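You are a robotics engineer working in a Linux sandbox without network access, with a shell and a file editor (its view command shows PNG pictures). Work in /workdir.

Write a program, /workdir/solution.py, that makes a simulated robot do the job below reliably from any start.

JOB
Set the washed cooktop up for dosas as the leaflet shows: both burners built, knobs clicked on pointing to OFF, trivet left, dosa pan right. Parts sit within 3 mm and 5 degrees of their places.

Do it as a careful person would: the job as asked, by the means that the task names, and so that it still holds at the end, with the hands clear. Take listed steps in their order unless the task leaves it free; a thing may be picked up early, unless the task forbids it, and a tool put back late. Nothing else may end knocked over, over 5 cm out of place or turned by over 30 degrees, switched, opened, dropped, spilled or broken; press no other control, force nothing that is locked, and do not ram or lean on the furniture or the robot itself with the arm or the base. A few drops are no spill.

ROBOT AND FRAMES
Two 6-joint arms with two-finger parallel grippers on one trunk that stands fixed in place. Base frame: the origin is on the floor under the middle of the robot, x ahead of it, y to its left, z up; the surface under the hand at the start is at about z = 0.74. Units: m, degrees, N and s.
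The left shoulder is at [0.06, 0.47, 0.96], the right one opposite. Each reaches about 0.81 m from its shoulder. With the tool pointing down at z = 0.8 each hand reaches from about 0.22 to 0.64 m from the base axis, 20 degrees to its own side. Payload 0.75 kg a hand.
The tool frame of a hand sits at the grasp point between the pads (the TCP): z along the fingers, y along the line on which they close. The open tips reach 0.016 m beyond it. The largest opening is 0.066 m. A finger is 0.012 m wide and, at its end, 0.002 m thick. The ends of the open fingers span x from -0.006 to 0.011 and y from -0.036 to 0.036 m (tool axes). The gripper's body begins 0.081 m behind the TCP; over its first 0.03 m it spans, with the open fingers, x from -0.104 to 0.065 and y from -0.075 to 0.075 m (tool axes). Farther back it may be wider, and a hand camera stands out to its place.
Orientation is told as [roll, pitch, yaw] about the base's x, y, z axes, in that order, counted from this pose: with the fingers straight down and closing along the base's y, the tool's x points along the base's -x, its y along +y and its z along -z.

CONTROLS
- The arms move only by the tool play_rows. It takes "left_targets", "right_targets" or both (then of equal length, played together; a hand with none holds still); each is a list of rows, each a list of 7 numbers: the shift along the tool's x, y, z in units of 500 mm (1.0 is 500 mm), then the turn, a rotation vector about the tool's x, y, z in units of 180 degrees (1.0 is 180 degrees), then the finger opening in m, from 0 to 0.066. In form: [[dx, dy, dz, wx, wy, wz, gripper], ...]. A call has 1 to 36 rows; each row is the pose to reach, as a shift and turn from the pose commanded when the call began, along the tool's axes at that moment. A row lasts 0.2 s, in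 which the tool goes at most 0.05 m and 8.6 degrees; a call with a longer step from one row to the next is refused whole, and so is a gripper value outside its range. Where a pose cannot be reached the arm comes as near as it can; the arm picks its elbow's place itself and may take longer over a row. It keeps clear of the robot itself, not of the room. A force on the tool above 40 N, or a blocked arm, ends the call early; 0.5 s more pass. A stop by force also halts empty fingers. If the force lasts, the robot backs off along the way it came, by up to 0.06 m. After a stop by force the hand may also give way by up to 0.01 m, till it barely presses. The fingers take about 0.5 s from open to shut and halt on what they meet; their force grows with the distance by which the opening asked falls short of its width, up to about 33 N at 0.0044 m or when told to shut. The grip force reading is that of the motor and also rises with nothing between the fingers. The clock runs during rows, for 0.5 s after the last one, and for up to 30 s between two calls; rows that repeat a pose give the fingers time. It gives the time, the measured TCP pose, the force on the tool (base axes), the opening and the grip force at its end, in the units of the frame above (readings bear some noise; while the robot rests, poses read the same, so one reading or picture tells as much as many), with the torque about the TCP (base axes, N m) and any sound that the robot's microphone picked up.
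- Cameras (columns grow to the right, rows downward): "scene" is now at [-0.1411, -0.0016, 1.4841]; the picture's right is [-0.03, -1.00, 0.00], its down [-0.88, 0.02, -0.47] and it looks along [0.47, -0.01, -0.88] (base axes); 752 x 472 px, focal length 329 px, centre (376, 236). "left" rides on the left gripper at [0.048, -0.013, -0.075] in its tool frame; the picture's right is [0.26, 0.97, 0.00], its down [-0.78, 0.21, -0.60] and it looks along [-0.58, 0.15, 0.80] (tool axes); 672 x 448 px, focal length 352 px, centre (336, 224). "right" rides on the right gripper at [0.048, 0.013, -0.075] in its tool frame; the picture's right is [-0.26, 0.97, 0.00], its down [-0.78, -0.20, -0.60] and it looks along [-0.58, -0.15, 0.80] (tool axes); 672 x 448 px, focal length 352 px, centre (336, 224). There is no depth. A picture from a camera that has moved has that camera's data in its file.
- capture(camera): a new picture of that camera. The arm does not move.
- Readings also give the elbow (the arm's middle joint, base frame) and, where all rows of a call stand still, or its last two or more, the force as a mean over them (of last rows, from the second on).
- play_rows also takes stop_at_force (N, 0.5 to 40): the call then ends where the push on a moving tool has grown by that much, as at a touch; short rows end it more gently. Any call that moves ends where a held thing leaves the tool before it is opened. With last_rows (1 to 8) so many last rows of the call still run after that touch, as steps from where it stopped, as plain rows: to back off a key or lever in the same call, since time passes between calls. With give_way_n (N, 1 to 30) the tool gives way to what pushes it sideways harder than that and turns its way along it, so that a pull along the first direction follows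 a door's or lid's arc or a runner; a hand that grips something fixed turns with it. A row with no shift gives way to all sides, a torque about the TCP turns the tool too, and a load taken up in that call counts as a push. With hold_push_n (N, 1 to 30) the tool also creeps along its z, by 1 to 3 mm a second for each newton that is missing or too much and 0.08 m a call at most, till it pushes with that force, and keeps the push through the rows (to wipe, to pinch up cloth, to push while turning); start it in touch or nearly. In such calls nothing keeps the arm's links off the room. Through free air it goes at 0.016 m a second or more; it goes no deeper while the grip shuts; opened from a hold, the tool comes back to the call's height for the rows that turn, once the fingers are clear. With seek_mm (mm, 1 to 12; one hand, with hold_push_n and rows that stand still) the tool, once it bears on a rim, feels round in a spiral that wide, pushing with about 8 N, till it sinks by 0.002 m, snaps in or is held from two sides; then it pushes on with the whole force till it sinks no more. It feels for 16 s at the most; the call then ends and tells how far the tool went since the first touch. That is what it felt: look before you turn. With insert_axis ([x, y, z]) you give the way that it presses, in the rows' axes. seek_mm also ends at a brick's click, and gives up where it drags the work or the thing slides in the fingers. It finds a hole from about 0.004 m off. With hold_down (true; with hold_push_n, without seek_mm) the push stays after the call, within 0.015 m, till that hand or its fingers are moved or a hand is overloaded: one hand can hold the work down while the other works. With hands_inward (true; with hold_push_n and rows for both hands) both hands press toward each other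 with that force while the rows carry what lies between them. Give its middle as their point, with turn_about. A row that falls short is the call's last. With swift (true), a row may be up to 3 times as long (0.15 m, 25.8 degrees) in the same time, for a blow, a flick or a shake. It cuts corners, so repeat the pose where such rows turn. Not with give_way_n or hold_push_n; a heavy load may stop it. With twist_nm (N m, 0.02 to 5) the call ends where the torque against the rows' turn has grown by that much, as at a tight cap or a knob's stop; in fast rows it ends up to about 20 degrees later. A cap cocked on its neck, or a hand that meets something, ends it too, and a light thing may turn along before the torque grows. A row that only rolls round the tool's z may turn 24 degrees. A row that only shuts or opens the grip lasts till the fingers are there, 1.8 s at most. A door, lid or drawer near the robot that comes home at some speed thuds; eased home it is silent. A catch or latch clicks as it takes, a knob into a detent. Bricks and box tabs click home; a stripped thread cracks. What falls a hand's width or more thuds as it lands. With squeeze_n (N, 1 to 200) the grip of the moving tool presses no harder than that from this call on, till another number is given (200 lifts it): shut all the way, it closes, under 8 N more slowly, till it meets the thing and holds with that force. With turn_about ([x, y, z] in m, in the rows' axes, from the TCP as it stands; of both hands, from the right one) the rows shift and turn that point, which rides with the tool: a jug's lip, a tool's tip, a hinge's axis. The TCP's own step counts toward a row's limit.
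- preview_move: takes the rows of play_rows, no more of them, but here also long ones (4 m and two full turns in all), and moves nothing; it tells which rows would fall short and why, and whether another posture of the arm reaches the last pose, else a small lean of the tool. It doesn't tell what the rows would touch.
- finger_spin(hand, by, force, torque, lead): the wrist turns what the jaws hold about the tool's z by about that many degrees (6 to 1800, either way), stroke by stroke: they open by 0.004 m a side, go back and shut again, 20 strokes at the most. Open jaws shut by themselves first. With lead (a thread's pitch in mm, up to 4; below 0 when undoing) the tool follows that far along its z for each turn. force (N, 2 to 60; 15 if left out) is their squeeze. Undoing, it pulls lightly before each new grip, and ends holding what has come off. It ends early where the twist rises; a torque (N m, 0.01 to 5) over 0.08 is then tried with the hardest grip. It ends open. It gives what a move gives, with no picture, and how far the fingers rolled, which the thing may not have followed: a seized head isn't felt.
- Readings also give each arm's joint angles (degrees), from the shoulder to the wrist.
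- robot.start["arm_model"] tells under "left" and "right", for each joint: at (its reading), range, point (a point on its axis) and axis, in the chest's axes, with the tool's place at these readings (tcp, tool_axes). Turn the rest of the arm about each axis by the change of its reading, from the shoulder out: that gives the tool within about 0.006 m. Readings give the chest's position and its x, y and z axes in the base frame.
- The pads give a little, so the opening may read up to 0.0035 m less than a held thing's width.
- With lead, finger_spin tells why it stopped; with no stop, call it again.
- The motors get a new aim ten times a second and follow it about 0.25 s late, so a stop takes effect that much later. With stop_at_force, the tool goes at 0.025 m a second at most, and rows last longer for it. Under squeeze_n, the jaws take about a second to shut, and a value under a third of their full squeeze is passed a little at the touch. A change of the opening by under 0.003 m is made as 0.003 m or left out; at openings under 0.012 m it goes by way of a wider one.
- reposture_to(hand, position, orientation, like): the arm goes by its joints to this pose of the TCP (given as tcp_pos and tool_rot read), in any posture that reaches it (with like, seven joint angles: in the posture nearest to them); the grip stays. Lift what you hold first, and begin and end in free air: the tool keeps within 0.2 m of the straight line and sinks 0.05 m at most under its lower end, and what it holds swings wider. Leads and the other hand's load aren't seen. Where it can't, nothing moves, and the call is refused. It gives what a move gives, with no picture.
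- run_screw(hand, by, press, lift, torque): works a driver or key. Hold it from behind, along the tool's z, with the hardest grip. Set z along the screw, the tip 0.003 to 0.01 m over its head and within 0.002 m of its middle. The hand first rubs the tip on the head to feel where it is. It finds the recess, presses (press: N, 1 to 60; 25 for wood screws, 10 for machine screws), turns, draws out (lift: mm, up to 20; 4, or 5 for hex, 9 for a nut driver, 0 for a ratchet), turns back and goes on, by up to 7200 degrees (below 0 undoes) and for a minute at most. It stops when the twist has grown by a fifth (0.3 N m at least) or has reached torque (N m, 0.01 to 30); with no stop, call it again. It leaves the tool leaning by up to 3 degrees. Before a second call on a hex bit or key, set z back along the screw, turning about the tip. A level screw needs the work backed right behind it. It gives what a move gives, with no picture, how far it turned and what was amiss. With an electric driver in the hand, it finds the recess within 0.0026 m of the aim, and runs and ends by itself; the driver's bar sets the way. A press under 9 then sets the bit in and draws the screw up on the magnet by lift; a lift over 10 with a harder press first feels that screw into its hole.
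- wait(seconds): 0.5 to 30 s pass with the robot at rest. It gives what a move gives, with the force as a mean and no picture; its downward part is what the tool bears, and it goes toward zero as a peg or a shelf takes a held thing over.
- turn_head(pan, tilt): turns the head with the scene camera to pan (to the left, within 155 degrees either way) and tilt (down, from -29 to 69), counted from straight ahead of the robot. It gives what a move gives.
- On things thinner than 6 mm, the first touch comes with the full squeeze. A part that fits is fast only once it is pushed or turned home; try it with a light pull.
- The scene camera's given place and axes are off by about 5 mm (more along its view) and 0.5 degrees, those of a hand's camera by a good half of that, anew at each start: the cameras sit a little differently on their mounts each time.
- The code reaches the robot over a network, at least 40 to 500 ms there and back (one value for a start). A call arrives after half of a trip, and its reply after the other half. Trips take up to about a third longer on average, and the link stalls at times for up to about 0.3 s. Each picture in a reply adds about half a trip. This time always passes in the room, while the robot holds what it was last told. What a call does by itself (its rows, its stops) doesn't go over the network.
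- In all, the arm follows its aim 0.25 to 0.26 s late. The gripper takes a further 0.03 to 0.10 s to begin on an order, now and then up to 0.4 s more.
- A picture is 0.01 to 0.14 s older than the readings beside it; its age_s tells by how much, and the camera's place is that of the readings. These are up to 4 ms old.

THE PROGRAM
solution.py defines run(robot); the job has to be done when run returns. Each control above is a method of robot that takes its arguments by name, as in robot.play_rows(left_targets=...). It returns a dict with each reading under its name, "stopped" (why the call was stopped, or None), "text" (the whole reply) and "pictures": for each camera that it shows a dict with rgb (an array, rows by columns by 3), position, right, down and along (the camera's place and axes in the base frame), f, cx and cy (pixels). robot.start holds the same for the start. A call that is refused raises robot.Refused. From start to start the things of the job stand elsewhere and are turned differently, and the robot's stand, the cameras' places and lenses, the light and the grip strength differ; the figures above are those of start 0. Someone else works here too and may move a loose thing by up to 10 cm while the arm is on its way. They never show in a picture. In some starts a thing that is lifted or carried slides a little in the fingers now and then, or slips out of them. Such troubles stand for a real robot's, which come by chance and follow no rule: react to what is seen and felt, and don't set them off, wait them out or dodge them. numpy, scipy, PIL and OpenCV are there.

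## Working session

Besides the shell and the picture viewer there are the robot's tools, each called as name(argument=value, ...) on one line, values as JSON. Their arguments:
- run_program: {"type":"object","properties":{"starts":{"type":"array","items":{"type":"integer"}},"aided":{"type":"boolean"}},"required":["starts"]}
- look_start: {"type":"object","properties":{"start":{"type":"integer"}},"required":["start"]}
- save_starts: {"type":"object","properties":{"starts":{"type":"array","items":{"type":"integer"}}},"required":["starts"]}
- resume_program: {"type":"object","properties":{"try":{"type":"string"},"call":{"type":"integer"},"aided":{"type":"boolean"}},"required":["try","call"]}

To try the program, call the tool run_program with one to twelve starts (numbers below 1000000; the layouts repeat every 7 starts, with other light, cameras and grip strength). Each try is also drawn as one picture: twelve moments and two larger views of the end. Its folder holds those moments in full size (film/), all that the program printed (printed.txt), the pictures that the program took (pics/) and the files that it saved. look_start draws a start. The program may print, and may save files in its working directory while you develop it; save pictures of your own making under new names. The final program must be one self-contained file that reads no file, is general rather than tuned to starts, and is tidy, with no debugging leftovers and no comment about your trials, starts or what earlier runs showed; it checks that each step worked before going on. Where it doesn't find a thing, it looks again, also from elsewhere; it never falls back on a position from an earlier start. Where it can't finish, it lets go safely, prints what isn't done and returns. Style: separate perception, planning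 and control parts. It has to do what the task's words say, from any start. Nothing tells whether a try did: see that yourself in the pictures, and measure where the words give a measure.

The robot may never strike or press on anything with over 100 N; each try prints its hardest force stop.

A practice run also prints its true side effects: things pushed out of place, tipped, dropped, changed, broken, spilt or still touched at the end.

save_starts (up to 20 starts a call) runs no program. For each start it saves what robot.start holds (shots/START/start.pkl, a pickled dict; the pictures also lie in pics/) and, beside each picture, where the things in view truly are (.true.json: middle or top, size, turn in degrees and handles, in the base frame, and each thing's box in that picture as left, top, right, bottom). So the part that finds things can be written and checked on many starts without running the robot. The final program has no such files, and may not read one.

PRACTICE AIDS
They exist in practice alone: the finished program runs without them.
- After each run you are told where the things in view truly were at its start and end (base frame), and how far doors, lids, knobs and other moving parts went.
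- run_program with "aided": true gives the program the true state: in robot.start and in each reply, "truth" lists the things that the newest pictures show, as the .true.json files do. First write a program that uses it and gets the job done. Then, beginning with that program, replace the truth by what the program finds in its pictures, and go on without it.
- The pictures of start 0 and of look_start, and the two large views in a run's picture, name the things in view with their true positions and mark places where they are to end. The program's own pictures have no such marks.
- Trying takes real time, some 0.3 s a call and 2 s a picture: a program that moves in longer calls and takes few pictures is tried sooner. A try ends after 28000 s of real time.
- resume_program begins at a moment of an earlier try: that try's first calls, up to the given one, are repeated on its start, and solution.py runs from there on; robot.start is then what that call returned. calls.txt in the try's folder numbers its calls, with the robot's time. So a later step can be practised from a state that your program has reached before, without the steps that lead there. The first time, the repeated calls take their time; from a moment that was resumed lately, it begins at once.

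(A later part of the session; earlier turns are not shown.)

View /workdir/runs/117_start239/film.png

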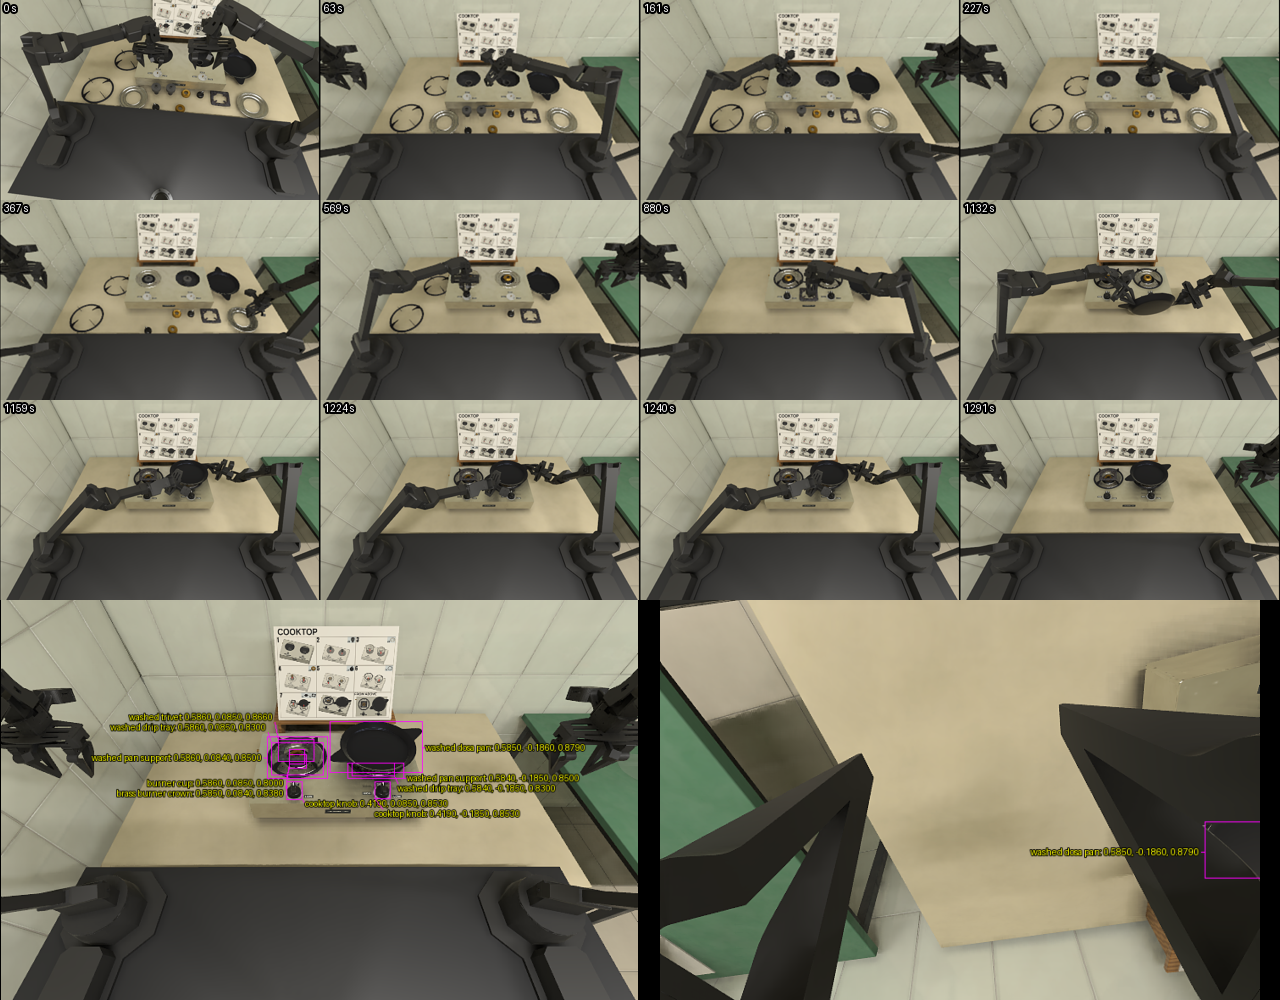

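run_program(starts=[1248,1249,1250,1251,1252,1253,1254,1255,1256,1257,1258,1259])

```text
start 1248: the program ran to its end; ended at 1052 s after 418 calls; force stops 0; side effects: none; picture: runs/118_start1248/film.png
truly, at the start (base frame, m): burner cup middle [0.385, 0.119, 0.776], turned -100.0 degrees; washed drip tray middle [0.328, 0.26, 0.747], turned -88.0 degrees; brass burner crown middle [0.384, -0.092, 0.748], turned -91.0 degrees; washed pan support middle [0.646, 0.378, 0.755], turned -80.0 degrees; burner cup middle [0.39, 0.034, 0.776], turned -87.0 degrees; washed drip tray middle [0.327, -0.429, 0.747], turned -85.0 degrees; brass burner crown middle [0.261, -0.017, 0.748], turned -84.0 degrees; washed pan support middle [0.396, 0.511, 0.755], turned -36.0 degrees; washed trivet middle [0.314, -0.242, 0.745], turned -110.0 degrees; washed dosa pan middle [0.644, -0.43, 0.753], turned -12.0 degrees; cooktop knob middle [0.3, 0.107, 0.756], turned -21.0 degrees; cooktop knob middle [0.289, -0.121, 0.756], turned -160.0 degrees
truly, at the end (base frame, m): burner cup middle [0.635, 0.135, 0.8], turned -130.0 degrees; washed drip tray middle [0.635, 0.134, 0.83], turned 62.0 degrees; washed pan support middle [0.635, -0.135, 0.85], turned -135.0 degrees; washed drip tray middle [0.635, -0.135, 0.83], turned -34.0 degrees; brass burner crown middle [0.636, 0.134, 0.838], turned 23.0 degrees; washed pan support middle [0.634, 0.134, 0.85], turned 136.0 degrees; washed trivet middle [0.637, 0.135, 0.866], turned -89.0 degrees; washed dosa pan middle [0.634, -0.136, 0.879], turned -66.0 degrees; cooktop knob middle [0.469, 0.135, 0.853], turned -90.0 degrees; cooktop knob middle [0.469, -0.135, 0.853], turned -91.0 degrees
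The cooktop is set up for dosas.

start 1249: the program ran to its end; ended at 1237 s after 459 calls; force stops 0; side effects: none; picture: runs/118_start1249/film.png
truly, at the start (base frame, m): burner cup middle [0.321, 0.06, 0.776], turned -89.0 degrees; washed drip tray middle [0.28, 0.222, 0.747], turned -91.0 degrees; brass burner crown middle [0.354, -0.118, 0.748], turned -124.0 degrees; washed pan support middle [0.704, 0.391, 0.755], turned -58.0 degrees; burner cup middle [0.351, -0.016, 0.777], turned -91.0 degrees; washed drip tray middle [0.287, -0.525, 0.747], turned -97.0 degrees; brass burner crown middle [0.229, -0.074, 0.748], turned -80.0 degrees; washed pan support middle [0.37, 0.474, 0.755], turned -35.0 degrees; washed trivet middle [0.28, -0.293, 0.745], turned -90.0 degrees; washed dosa pan middle [0.615, -0.484, 0.753], turned -17.0 degrees; cooktop knob middle [0.237, 0.041, 0.756], turned -27.0 degrees; cooktop knob middle [0.232, -0.176, 0.756], turned -172.0 degrees
truly, at the end (base frame, m): burner cup middle [0.586, 0.085, 0.8], turned -66.0 degrees; washed drip tray middle [0.585, 0.084, 0.83], turned -70.0 degrees; washed pan support middle [0.583, -0.186, 0.85], turned -135.0 degrees; washed drip tray middle [0.584, -0.186, 0.83], turned 73.0 degrees; brass burner crown middle [0.585, 0.085, 0.838], turned 39.0 degrees; washed pan support middle [0.585, 0.084, 0.85], turned 135.0 degrees; washed trivet middle [0.586, 0.086, 0.866], turned -90.0 degrees; washed dosa pan middle [0.584, -0.185, 0.879], turned -66.0 degrees; cooktop knob middle [0.419, 0.085, 0.853], turned -90.0 degrees; cooktop knob middle [0.419, -0.185, 0.853], turned -90.0 degrees
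The cooktop is set up for dosas.

start 1250: the program ran to its end; ended at 1362 s after 454 calls; force stops 0; side effects: none; picture: runs/118_start1250/film.png
truly, at the start (base frame, m): burner cup middle [0.372, 0.129, 0.776], turned -101.0 degrees; washed drip tray middle [0.322, 0.268, 0.747], turned -90.0 degrees; brass burner crown middle [0.375, -0.067, 0.748], turned -125.0 degrees; washed pan support middle [0.702, 0.396, 0.755], turned -62.0 degrees; burner cup middle [0.375, 0.034, 0.776], turned -85.0 degrees; washed drip tray middle [0.336, -0.459, 0.747], turned -90.0 degrees; brass burner crown middle [0.288, -0.023, 0.748], turned -95.0 degrees; washed pan support middle [0.4, 0.527, 0.755], turned -42.0 degrees; washed trivet middle [0.293, -0.246, 0.745], turned -95.0 degrees; washed dosa pan middle [0.648, -0.463, 0.753], turned 7.0 degrees; cooktop knob middle [0.291, 0.063, 0.756], turned -36.0 degrees; cooktop knob middle [0.272, -0.107, 0.756], turned -175.0 degrees
truly, at the end (base frame, m): burner cup middle [0.635, 0.135, 0.8], turned -131.0 degrees; washed drip tray middle [0.635, 0.135, 0.83], turned 57.0 degrees; washed pan support middle [0.636, -0.134, 0.85], turned -135.0 degrees; washed drip tray middle [0.636, -0.134, 0.83], turned -18.0 degrees; brass burner crown middle [0.635, 0.135, 0.838], turned -46.0 degrees; washed pan support middle [0.636, 0.134, 0.85], turned 135.0 degrees; washed trivet middle [0.637, 0.135, 0.866], turned -89.0 degrees; washed dosa pan middle [0.635, -0.135, 0.879], turned -66.0 degrees; cooktop knob middle [0.469, 0.135, 0.853], turned -89.0 degrees; cooktop knob middle [0.469, -0.135, 0.853], turned -90.0 degrees
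The cooktop is set up for dosas.

start 1251: the program ran to its end; ended at 1238 s after 470 calls; force stops 0; side effects: none; picture: runs/118_start1251/film.png
truly, at the start (base frame, m): burner cup middle [0.348, 0.085, 0.776], turned -108.0 degrees; washed drip tray middle [0.288, 0.23, 0.747], turned -90.0 degrees; brass burner crown middle [0.341, -0.128, 0.748], turned -126.0 degrees; washed pan support middle [0.613, 0.321, 0.755], turned -93.0 degrees; burner cup middle [0.327, -0.003, 0.776], turned -108.0 degrees; washed drip tray middle [0.299, -0.509, 0.747], turned -105.0 degrees; brass burner crown middle [0.226, -0.068, 0.748], turned -88.0 degrees; washed pan support middle [0.345, 0.455, 0.755], turned -40.0 degrees; washed trivet middle [0.281, -0.291, 0.745], turned -87.0 degrees; washed dosa pan middle [0.624, -0.47, 0.753], turned -6.0 degrees; cooktop knob middle [0.219, 0.051, 0.756], turned -21.0 degrees; cooktop knob middle [0.247, -0.145, 0.756], turned 176.0 degrees
truly, at the end (base frame, m): burner cup middle [0.585, 0.085, 0.8], turned -147.0 degrees; washed drip tray middle [0.585, 0.085, 0.83], turned -61.0 degrees; washed pan support middle [0.585, -0.185, 0.85], turned -135.0 degrees; washed drip tray middle [0.585, -0.186, 0.83], turned -76.0 degrees; brass burner crown middle [0.585, 0.086, 0.838], turned 32.0 degrees; washed pan support middle [0.584, 0.084, 0.85], turned 135.0 degrees; washed trivet middle [0.585, 0.085, 0.866], turned -90.0 degrees; washed dosa pan middle [0.586, -0.185, 0.879], turned -66.0 degrees; cooktop knob middle [0.419, 0.085, 0.853], turned -89.0 degrees; cooktop knob middle [0.419, -0.185, 0.853], turned -91.0 degrees
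The cooktop is set up for dosas.

start 1252: the program ran to its end; ended at 1121 s after 442 calls; force stops 0; side effects: none; picture: runs/118_start1252/film.png
truly, at the start (base frame, m): burner cup middle [0.317, 0.074, 0.776], turned -100.0 degrees; washed drip tray middle [0.285, 0.223, 0.747], turned -89.0 degrees; brass burner crown middle [0.335, -0.155, 0.748], turned -97.0 degrees; washed pan support middle [0.674, 0.35, 0.755], turned -76.0 degrees; burner cup middle [0.337, -0.024, 0.776], turned -91.0 degrees; washed drip tray middle [0.31, -0.475, 0.747], turned -91.0 degrees; brass burner crown middle [0.25, -0.068, 0.748], turned -85.0 degrees; washed pan support middle [0.378, 0.457, 0.755], turned -51.0 degrees; washed trivet middle [0.244, -0.286, 0.745], turned -89.0 degrees; washed dosa pan middle [0.652, -0.515, 0.753], turned 23.0 degrees; cooktop knob middle [0.232, 0.055, 0.756], turned -71.0 degrees; cooktop knob middle [0.241, -0.171, 0.756], turned -179.0 degrees
truly, at the end (base frame, m): burner cup middle [0.585, 0.085, 0.8], turned -140.0 degrees; washed drip tray middle [0.585, 0.084, 0.83], turned -69.0 degrees; washed pan support middle [0.584, -0.185, 0.85], turned -135.0 degrees; washed drip tray middle [0.585, -0.185, 0.83], turned 75.0 degrees; brass burner crown middle [0.584, 0.085, 0.838], turned 5.0 degrees; washed pan support middle [0.585, 0.085, 0.85], turned 135.0 degrees; washed trivet middle [0.585, 0.086, 0.866], turned -90.0 degrees; washed dosa pan middle [0.584, -0.185, 0.879], turned -65.0 degrees; cooktop knob middle [0.419, 0.085, 0.853], turned -90.0 degrees; cooktop knob middle [0.419, -0.185, 0.853], turned -90.0 degrees
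The cooktop is set up for dosas.

start 1253: the program ran to its end; ended at 1315 s after 471 calls; force stops 0; side effects: none; picture: runs/118_start1253/film.png
truly, at the start (base frame, m): burner cup middle [0.351, 0.064, 0.777], turned -77.0 degrees; washed drip tray middle [0.29, 0.222, 0.747], turned -92.0 degrees; brass burner crown middle [0.352, -0.121, 0.748], turned -120.0 degrees; washed pan support middle [0.586, 0.337, 0.755], turned -59.0 degrees; burner cup middle [0.34, -0.023, 0.776], turned -108.0 degrees; washed drip tray middle [0.32, -0.55, 0.747], turned -99.0 degrees; brass burner crown middle [0.257, -0.075, 0.748], turned -92.0 degrees; washed pan support middle [0.412, 0.473, 0.755], turned -39.0 degrees; washed trivet middle [0.291, -0.299, 0.745], turned -61.0 degrees; washed dosa pan middle [0.672, -0.513, 0.753], turned 2.0 degrees; cooktop knob middle [0.249, 0.061, 0.756], turned -30.0 degrees; cooktop knob middle [0.232, -0.158, 0.756], turned -165.0 degrees
truly, at the end (base frame, m): burner cup middle [0.586, 0.085, 0.8], turned -118.0 degrees; washed drip tray middle [0.585, 0.084, 0.83], turned 18.0 degrees; washed pan support middle [0.584, -0.186, 0.85], turned -45.0 degrees; washed drip tray middle [0.585, -0.184, 0.83], turned 106.0 degrees; brass burner crown middle [0.585, 0.085, 0.838], turned -25.0 degrees; washed pan support middle [0.585, 0.085, 0.85], turned 135.0 degrees; washed trivet middle [0.586, 0.086, 0.866], turned -90.0 degrees; washed dosa pan middle [0.583, -0.184, 0.879], turned -65.0 degrees; cooktop knob middle [0.419, 0.085, 0.853], turned -90.0 degrees; cooktop knob middle [0.419, -0.185, 0.853], turned -90.0 degrees
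The cooktop is set up for dosas.

start 1254: the program ran to its end; ended at 1219 s after 448 calls; force stops 0; side effects: none; picture: runs/118_start1254/film.png
truly, at the start (base frame, m): burner cup middle [0.344, 0.085, 0.776], turned -83.0 degrees; washed drip tray middle [0.289, 0.223, 0.747], turned -90.0 degrees; brass burner crown middle [0.353, -0.101, 0.748], turned -107.0 degrees; washed pan support middle [0.608, 0.325, 0.755], turned -50.0 degrees; burner cup middle [0.347, -0.003, 0.776], turned -85.0 degrees; washed drip tray middle [0.308, -0.495, 0.747], turned -98.0 degrees; brass burner crown middle [0.241, -0.068, 0.748], turned -107.0 degrees; washed pan support middle [0.329, 0.466, 0.755], turned -42.0 degrees; washed trivet middle [0.339, -0.311, 0.745], turned -91.0 degrees; washed dosa pan middle [0.62, -0.458, 0.753], turned -3.0 degrees; cooktop knob middle [0.235, 0.076, 0.756], turned -50.0 degrees; cooktop knob middle [0.351, -0.191, 0.756], turned -138.0 degrees
truly, at the end (base frame, m): burner cup middle [0.586, 0.085, 0.8], turned -114.0 degrees; washed drip tray middle [0.586, 0.085, 0.83], turned -70.0 degrees; washed pan support middle [0.586, -0.185, 0.85], turned 45.0 degrees; washed drip tray middle [0.586, -0.186, 0.83], turned 61.0 degrees; brass burner crown middle [0.586, 0.085, 0.838], turned 4.0 degrees; washed pan support middle [0.586, 0.084, 0.85], turned 135.0 degrees; washed trivet middle [0.586, 0.086, 0.866], turned -90.0 degrees; washed dosa pan middle [0.586, -0.183, 0.879], turned -66.0 degrees; cooktop knob middle [0.419, 0.085, 0.853], turned -90.0 degrees; cooktop knob middle [0.419, -0.185, 0.853], turned -89.0 degrees
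The cooktop is set up for dosas.

start 1255: the program ran to its end; ended at 1316 s after 453 calls; force stops 0; side effects: none; picture: runs/118_start1255/film.png
truly, at the start (base frame, m): burner cup middle [0.385, 0.119, 0.776], turned -100.0 degrees; washed drip tray middle [0.328, 0.26, 0.747], turned -88.0 degrees; brass burner crown middle [0.384, -0.092, 0.748], turned -91.0 degrees; washed pan support middle [0.646, 0.378, 0.755], turned -80.0 degrees; burner cup middle [0.39, 0.034, 0.776], turned -87.0 degrees; washed drip tray middle [0.327, -0.429, 0.747], turned -85.0 degrees; brass burner crown middle [0.261, -0.017, 0.748], turned -84.0 degrees; washed pan support middle [0.396, 0.511, 0.755], turned -36.0 degrees; washed trivet middle [0.314, -0.242, 0.745], turned -110.0 degrees; washed dosa pan middle [0.644, -0.43, 0.753], turned -12.0 degrees; cooktop knob middle [0.3, 0.107, 0.756], turned -21.0 degrees; cooktop knob middle [0.289, -0.121, 0.756], turned -160.0 degrees
truly, at the end (base frame, m): burner cup middle [0.635, 0.135, 0.8], turned -130.0 degrees; washed drip tray middle [0.635, 0.133, 0.83], turned 60.0 degrees; washed pan support middle [0.636, -0.135, 0.85], turned -135.0 degrees; washed drip tray middle [0.635, -0.135, 0.83], turned -35.0 degrees; brass burner crown middle [0.635, 0.134, 0.838], turned 25.0 degrees; washed pan support middle [0.636, 0.134, 0.85], turned 135.0 degrees; washed trivet middle [0.635, 0.136, 0.866], turned -89.0 degrees; washed dosa pan middle [0.633, -0.134, 0.879], turned -65.0 degrees; cooktop knob middle [0.469, 0.135, 0.853], turned -90.0 degrees; cooktop knob middle [0.469, -0.135, 0.853], turned -90.0 degrees
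The cooktop is set up for dosas.

start 1256: the program ran to its end; ended at 1447 s after 541 calls; force stops 0; side effects: none; picture: runs/118_start1256/film.png
truly, at the start (base frame, m): burner cup middle [0.32, 0.06, 0.776], turned -89.0 degrees; washed drip tray middle [0.28, 0.222, 0.747], turned -91.0 degrees; brass burner crown middle [0.354, -0.118, 0.748], turned -124.0 degrees; washed pan support middle [0.704, 0.391, 0.755], turned -58.0 degrees; burner cup middle [0.351, -0.016, 0.777], turned -91.0 degrees; washed drip tray middle [0.287, -0.525, 0.747], turned -97.0 degrees; brass burner crown middle [0.229, -0.074, 0.748], turned -80.0 degrees; washed pan support middle [0.37, 0.474, 0.755], turned -35.0 degrees; washed trivet middle [0.28, -0.293, 0.745], turned -90.0 degrees; washed dosa pan middle [0.615, -0.484, 0.753], turned -16.0 degrees; cooktop knob middle [0.237, 0.041, 0.756], turned -27.0 degrees; cooktop knob middle [0.232, -0.176, 0.756], turned -172.0 degrees
truly, at the end (base frame, m): burner cup middle [0.585, 0.085, 0.8], turned -109.0 degrees; washed drip tray middle [0.584, 0.085, 0.83], turned -72.0 degrees; washed pan support middle [0.585, -0.186, 0.85], turned -134.0 degrees; washed drip tray middle [0.585, -0.185, 0.83], turned 71.0 degrees; brass burner crown middle [0.585, 0.085, 0.838], turned 30.0 degrees; washed pan support middle [0.586, 0.085, 0.85], turned 136.0 degrees; washed trivet middle [0.586, 0.086, 0.866], turned -90.0 degrees; washed dosa pan middle [0.584, -0.183, 0.879], turned -65.0 degrees; cooktop knob middle [0.419, 0.085, 0.853], turned -90.0 degrees; cooktop knob middle [0.419, -0.185, 0.853], turned -90.0 degrees
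The cooktop is set up for dosas.

start 1257: the program ran to its end; ended at 1351 s after 486 calls; force stops 0; side effects: none; picture: runs/118_start1257/film.png
truly, at the start (base frame, m): burner cup middle [0.372, 0.129, 0.776], turned -101.0 degrees; washed drip tray middle [0.322, 0.268, 0.747], turned -90.0 degrees; brass burner crown middle [0.375, -0.067, 0.748], turned -125.0 degrees; washed pan support middle [0.702, 0.396, 0.755], turned -62.0 degrees; burner cup middle [0.375, 0.034, 0.776], turned -85.0 degrees; washed drip tray middle [0.336, -0.459, 0.747], turned -90.0 degrees; brass burner crown middle [0.288, -0.023, 0.748], turned -95.0 degrees; washed pan support middle [0.4, 0.527, 0.755], turned -42.0 degrees; washed trivet middle [0.293, -0.246, 0.745], turned -95.0 degrees; washed dosa pan middle [0.648, -0.463, 0.753], turned 7.0 degrees; cooktop knob middle [0.291, 0.063, 0.756], turned -36.0 degrees; cooktop knob middle [0.272, -0.107, 0.756], turned -175.0 degrees
truly, at the end (base frame, m): burner cup middle [0.635, 0.135, 0.8], turned -130.0 degrees; washed drip tray middle [0.635, 0.135, 0.83], turned 61.0 degrees; washed pan support middle [0.634, -0.134, 0.85], turned -135.0 degrees; washed drip tray middle [0.635, -0.136, 0.83], turned -17.0 degrees; brass burner crown middle [0.635, 0.136, 0.838], turned -44.0 degrees; washed pan support middle [0.636, 0.135, 0.85], turned 135.0 degrees; washed trivet middle [0.636, 0.136, 0.866], turned -90.0 degrees; washed dosa pan middle [0.635, -0.136, 0.879], turned -65.0 degrees; cooktop knob middle [0.469, 0.135, 0.853], turned -90.0 degrees; cooktop knob middle [0.469, -0.135, 0.853], turned -90.0 degrees
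The cooktop is set up for dosas.

start 1258: the program ran to its end; ended at 1382 s after 526 calls; force stops 0; side effects: none; picture: runs/118_start1258/film.png
truly, at the start (base frame, m): burner cup middle [0.348, 0.085, 0.776], turned -108.0 degrees; washed drip tray middle [0.288, 0.23, 0.747], turned -90.0 degrees; brass burner crown middle [0.341, -0.128, 0.748], turned -126.0 degrees; washed pan support middle [0.613, 0.321, 0.755], turned -93.0 degrees; burner cup middle [0.327, -0.003, 0.776], turned -108.0 degrees; washed drip tray middle [0.299, -0.509, 0.747], turned -105.0 degrees; brass burner crown middle [0.226, -0.068, 0.748], turned -88.0 degrees; washed pan support middle [0.345, 0.455, 0.755], turned -40.0 degrees; washed trivet middle [0.281, -0.291, 0.745], turned -87.0 degrees; washed dosa pan middle [0.624, -0.47, 0.753], turned -6.0 degrees; cooktop knob middle [0.219, 0.051, 0.756], turned -21.0 degrees; cooktop knob middle [0.247, -0.145, 0.756], turned 176.0 degrees
truly, at the end (base frame, m): burner cup middle [0.585, 0.084, 0.8], turned -148.0 degrees; washed drip tray middle [0.586, 0.084, 0.83], turned -71.0 degrees; washed pan support middle [0.584, -0.186, 0.85], turned -135.0 degrees; washed drip tray middle [0.584, -0.185, 0.83], turned 76.0 degrees; brass burner crown middle [0.586, 0.084, 0.838], turned 33.0 degrees; washed pan support middle [0.584, 0.085, 0.85], turned 136.0 degrees; washed trivet middle [0.586, 0.085, 0.866], turned -90.0 degrees; washed dosa pan middle [0.583, -0.185, 0.879], turned -65.0 degrees; cooktop knob middle [0.419, 0.085, 0.853], turned -90.0 degrees; cooktop knob middle [0.419, -0.185, 0.853], turned -90.0 degrees
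The cooktop is set up for dosas.

start 1259: the program ran to its end; ended at 1119 s after 429 calls; force stops 0; side effects: none; picture: runs/118_start1259/film.png
truly, at the start (base frame, m): burner cup middle [0.317, 0.074, 0.776], turned -100.0 degrees; washed drip tray middle [0.285, 0.223, 0.747], turned -89.0 degrees; brass burner crown middle [0.335, -0.155, 0.748], turned -97.0 degrees; washed pan support middle [0.674, 0.35, 0.755], turned -76.0 degrees; burner cup middle [0.337, -0.024, 0.776], turned -91.0 degrees; washed drip tray middle [0.31, -0.475, 0.747], turned -91.0 degrees; brass burner crown middle [0.25, -0.068, 0.748], turned -85.0 degrees; washed pan support middle [0.378, 0.457, 0.755], turned -51.0 degrees; washed trivet middle [0.244, -0.286, 0.745], turned -89.0 degrees; washed dosa pan middle [0.652, -0.515, 0.753], turned 23.0 degrees; cooktop knob middle [0.232, 0.055, 0.756], turned -71.0 degrees; cooktop knob middle [0.241, -0.171, 0.756], turned -179.0 degrees
truly, at the end (base frame, m): burner cup middle [0.586, 0.085, 0.8], turned -140.0 degrees; washed drip tray middle [0.585, 0.085, 0.83], turned -58.0 degrees; washed pan support middle [0.584, -0.184, 0.85], turned -135.0 degrees; washed drip tray middle [0.585, -0.184, 0.83], turned 78.0 degrees; brass burner crown middle [0.585, 0.085, 0.838], turned 36.0 degrees; washed pan support middle [0.585, 0.084, 0.85], turned 135.0 degrees; washed trivet middle [0.587, 0.085, 0.866], turned -89.0 degrees; washed dosa pan middle [0.584, -0.185, 0.879], turned -66.0 degrees; cooktop knob middle [0.419, 0.085, 0.853], turned -88.0 degrees; cooktop knob middle [0.419, -0.185, 0.853], turned -90.0 degrees
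The cooktop is set up for dosas.
```

```bash
cd /workdir; cmp solution.py versions/v8.py && cmp solution.py runs/118_start1259/solution.py && echo "solution.py is the file that ran"; for d in runs/117_* runs/118_*; do echo "$(basename $d) halts: $(grep reposture_to $d/calls.txt | awk '$1>4{printf "%s@%ss ",$1,$2}')"; done; head -8 solution.py; grep -n -i "start [0-9]\|trial\|earlier run\|debug" solution.py
```

```text
solution.py is the file that ran
117_start236 halts: 
117_start237 halts: 
117_start238 halts: 
117_start239 halts: 360@905.5s 
117_start240 halts: 
117_start241 halts: 
117_start242 halts: 
117_start243 halts: 
117_start244 halts: 
117_start245 halts: 
117_start246 halts: 
117_start247 halts: 171@530.3s 
118_start1248 halts: 
118_start1249 halts: 
118_start1250 halts: 
118_start1251 halts: 
118_start1252 halts: 
118_start1253 halts: 
118_start1254 halts: 283@760.6s 
118_start1255 halts: 
118_start1256 halts: 
118_start1257 halts: 
118_start1258 halts: 
118_start1259 halts: 
"""Sets a washed cooktop up for dosas.

Perception fits outline models of the cooktop and its parts to the pictures, in one filter that also calibrates
the arms and cameras. Planning picks a hand, a grip and a clear path for each part. Control moves the soft arms,
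checks every step, and corrects each part until it is seen to sit in its place.
"""
import copy
import math
```

View /workdir/runs/118_start1256/film.png

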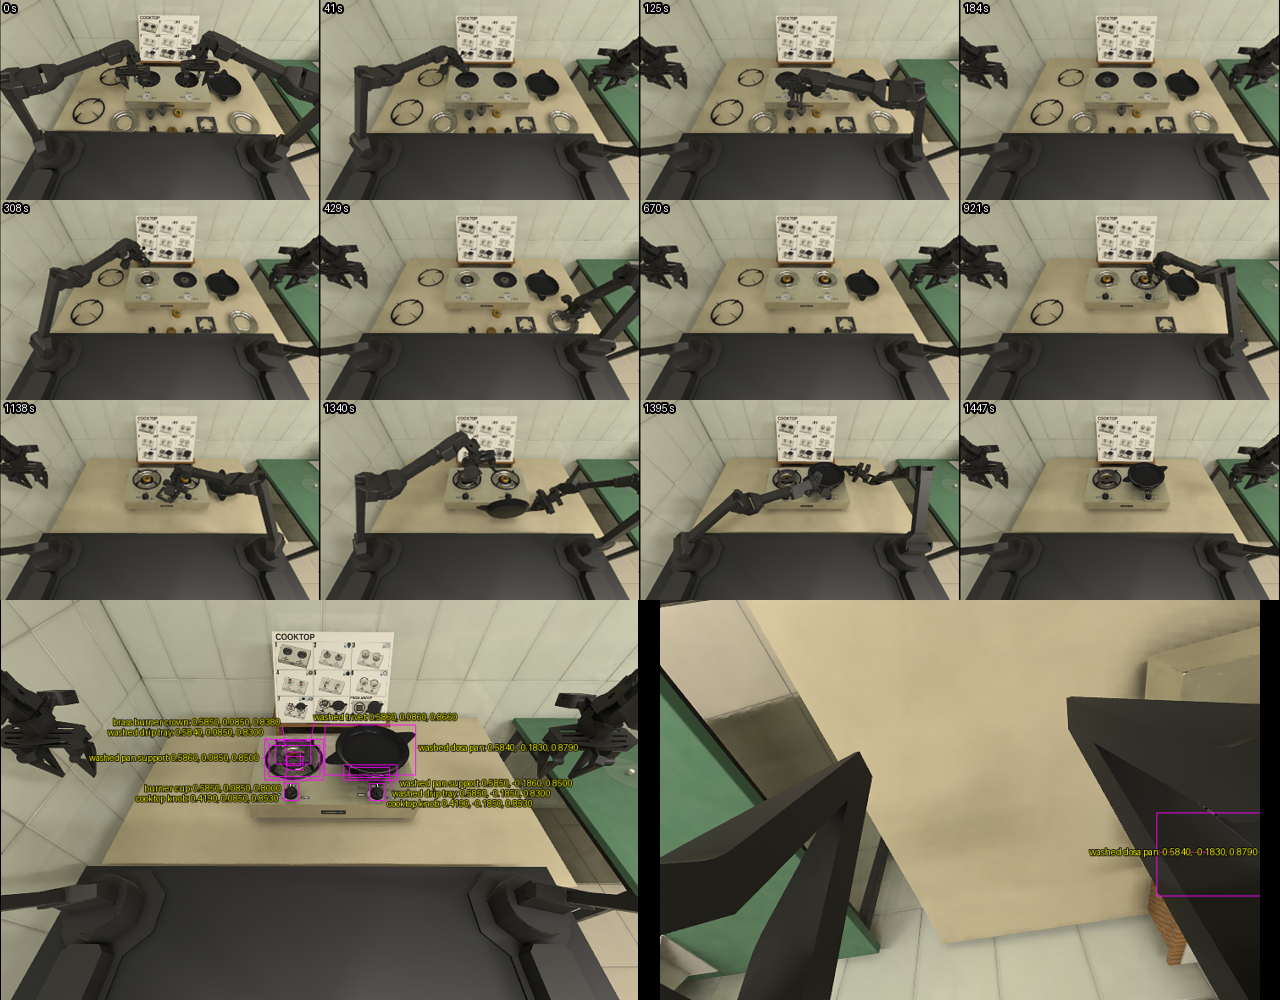

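```bash
cd /workdir; cat > solution.py <<'E'
def run(robot):
    s = robot.start
    print(s.get("stopped"), "| heard:", s.get("heard"), "| gaps", s["left_finger_gap"], s["right_finger_gap"], "| tcp", s["left_tcp_pos"], s["right_tcp_pos"])
E
sed -n '357,361p' runs/117_start239/calls.txt; sed -n '168,172p' runs/117_start247/calls.txt; sed -n '280,284p' runs/118_start1254/calls.txt
```

```text
357 900.2 s play_rows
358 901.8 s play_rows
359 904.7 s play_rows
360 905.5 s reposture_to
361 907.1 s play_rows
168 526.1 s play_rows
169 526.4 s capture
170 529.2 s play_rows
171 530.3 s reposture_to
172 531.6 s wait
280 754.8 s play_rows
281 756.6 s play_rows
282 759.6 s play_rows
283 760.6 s reposture_to
284 762.5 s play_rows
```

resume_program(try="117_start239", call=359)

```text
start 239: the program ran to its end; ended at 905 s after 0 calls; force stops 0; side effects: none; picture: runs/119_start239/film.png
truly, at the start (base frame, m): burner cup middle [0.344, 0.085, 0.776], turned -83.0 degrees; washed drip tray middle [0.289, 0.223, 0.747], turned -90.0 degrees; brass burner crown middle [0.353, -0.101, 0.748], turned -107.0 degrees; washed pan support middle [0.608, 0.325, 0.755], turned -50.0 degrees; burner cup middle [0.347, -0.003, 0.776], turned -85.0 degrees; washed drip tray middle [0.308, -0.495, 0.747], turned -98.0 degrees; brass burner crown middle [0.241, -0.068, 0.748], turned -107.0 degrees; washed pan support middle [0.329, 0.466, 0.755], turned -42.0 degrees; washed trivet middle [0.339, -0.311, 0.745], turned -91.0 degrees; washed dosa pan middle [0.62, -0.458, 0.753], turned -3.0 degrees; cooktop knob middle [0.235, 0.076, 0.756], turned -50.0 degrees; cooktop knob middle [0.351, -0.191, 0.756], turned -138.0 degrees
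truly, at the end (base frame, m): burner cup middle [0.586, 0.085, 0.8], turned -124.0 degrees; washed drip tray middle [0.586, 0.085, 0.83], turned -70.0 degrees; brass burner crown middle [0.585, -0.185, 0.838], turned -106.0 degrees; washed pan support middle [0.584, -0.185, 0.85], turned 45.0 degrees; burner cup middle [0.585, -0.185, 0.8], turned -70.0 degrees; washed drip tray middle [0.584, -0.185, 0.83], turned 59.0 degrees; washed pan support middle [0.586, 0.084, 0.85], turned 135.0 degrees; washed trivet middle [0.432, -0.046, 0.84], turned -91.0 degrees; washed dosa pan middle [0.62, -0.458, 0.753], turned -3.0 degrees; cooktop knob middle [0.419, 0.085, 0.853], turned -90.0 degrees; cooktop knob middle [0.419, -0.185, 0.853], turned -90.0 degrees; leaflet middle [0.849, -0.05, 0.993], turned -90.0 degrees
stopped in row 10 (left hand): the held thing left the tool; the commanded pose is now the measured one | heard: None | gaps 0.0 0.0295 | tcp [0.4238, 0.0034, 0.8938] [0.2828, -0.5215, 1.0799]
```

resume_program(try="117_start247", call=170)

```text
start 247: the program ran to its end; ended at 529 s after 0 calls; force stops 0; side effects: none; picture: runs/120_start247/film.png
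truly, at the start (base frame, m): burner cup middle [0.385, 0.119, 0.776], turned -100.0 degrees; washed drip tray middle [0.328, 0.26, 0.747], turned -88.0 degrees; brass burner crown middle [0.384, -0.092, 0.748], turned -91.0 degrees; washed pan support middle [0.646, 0.378, 0.755], turned -80.0 degrees; burner cup middle [0.39, 0.034, 0.776], turned -87.0 degrees; washed drip tray middle [0.327, -0.429, 0.747], turned -85.0 degrees; brass burner crown middle [0.261, -0.017, 0.748], turned -84.0 degrees; washed pan support middle [0.396, 0.511, 0.755], turned -36.0 degrees; washed trivet middle [0.314, -0.242, 0.745], turned -110.0 degrees; washed dosa pan middle [0.644, -0.43, 0.753], turned -12.0 degrees; cooktop knob middle [0.3, 0.107, 0.756], turned -21.0 degrees; cooktop knob middle [0.289, -0.121, 0.756], turned -160.0 degrees
truly, at the end (base frame, m): burner cup middle [0.635, 0.135, 0.8], turned -131.0 degrees; washed drip tray middle [0.636, 0.135, 0.83], turned 60.0 degrees; brass burner crown middle [0.384, -0.092, 0.748], turned -91.0 degrees; washed pan support middle [0.646, 0.378, 0.755], turned -80.0 degrees; burner cup middle [0.635, -0.136, 0.8], turned -67.0 degrees; washed drip tray middle [0.636, -0.135, 0.83], turned -33.0 degrees; brass burner crown middle [0.265, -0.022, 0.748], turned -89.0 degrees; washed pan support middle [0.396, 0.511, 0.755], turned -36.0 degrees; washed trivet middle [0.314, -0.242, 0.745], turned -110.0 degrees; washed dosa pan middle [0.644, -0.43, 0.753], turned -12.0 degrees; cooktop knob middle [0.3, 0.107, 0.756], turned -21.0 degrees; cooktop knob middle [0.289, -0.121, 0.756], turned -160.0 degrees
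stopped in row 6 (left hand): the held thing left the tool; the commanded pose is now the measured one | heard: None | gaps 0.0 0.066 | tcp [0.2656, -0.0147, 0.86] [0.2833, -0.5242, 1.0818]
```

resume_program(try="118_start1254", call=282)

```text
start 1254: the program ran to its end; ended at 760 s after 0 calls; force stops 0; side effects: none; picture: runs/121_start1254/film.png
truly, at the start (base frame, m): burner cup middle [0.344, 0.085, 0.776], turned -83.0 degrees; washed drip tray middle [0.289, 0.223, 0.747], turned -90.0 degrees; brass burner crown middle [0.353, -0.101, 0.748], turned -107.0 degrees; washed pan support middle [0.608, 0.325, 0.755], turned -50.0 degrees; burner cup middle [0.347, -0.003, 0.776], turned -85.0 degrees; washed drip tray middle [0.308, -0.495, 0.747], turned -98.0 degrees; brass burner crown middle [0.241, -0.068, 0.748], turned -107.0 degrees; washed pan support middle [0.329, 0.466, 0.755], turned -42.0 degrees; washed trivet middle [0.339, -0.311, 0.745], turned -91.0 degrees; washed dosa pan middle [0.62, -0.458, 0.753], turned -3.0 degrees; cooktop knob middle [0.235, 0.076, 0.756], turned -50.0 degrees; cooktop knob middle [0.351, -0.191, 0.756], turned -138.0 degrees
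truly, at the end (base frame, m): burner cup middle [0.586, 0.085, 0.8], turned -114.0 degrees; washed drip tray middle [0.586, 0.085, 0.83], turned -70.0 degrees; brass burner crown middle [0.585, -0.185, 0.838], turned -106.0 degrees; washed pan support middle [0.435, -0.052, 0.85], turned -15.0 degrees; burner cup middle [0.585, -0.185, 0.8], turned -75.0 degrees; washed drip tray middle [0.586, -0.186, 0.83], turned 61.0 degrees; brass burner crown middle [0.586, 0.085, 0.838], turned 4.0 degrees; washed pan support middle [0.329, 0.466, 0.755], turned -42.0 degrees; washed trivet middle [0.339, -0.311, 0.745], turned -91.0 degrees; washed dosa pan middle [0.62, -0.458, 0.753], turned -3.0 degrees; cooktop knob middle [0.419, 0.085, 0.853], turned -90.0 degrees; cooktop knob middle [0.419, -0.185, 0.853], turned -89.0 degrees; leaflet middle [0.849, -0.05, 0.993], turned -90.0 degrees
stopped in row 10 (right hand): the held thing left the tool; the commanded pose is now the measured one | heard: None | gaps 0.0659 0.0 | tcp [0.2786, 0.5177, 1.0764] [0.4191, -0.1169, 0.9051]
```

```bash
cd /workdir; cp versions/v8.py solution.py; cmp solution.py runs/118_start1259/solution.py && echo "solution.py restored: identical to the file of the 24 tries"; wc -l solution.py
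```

```text
solution.py restored: identical to the file of the 24 tries
2996 solution.py
```

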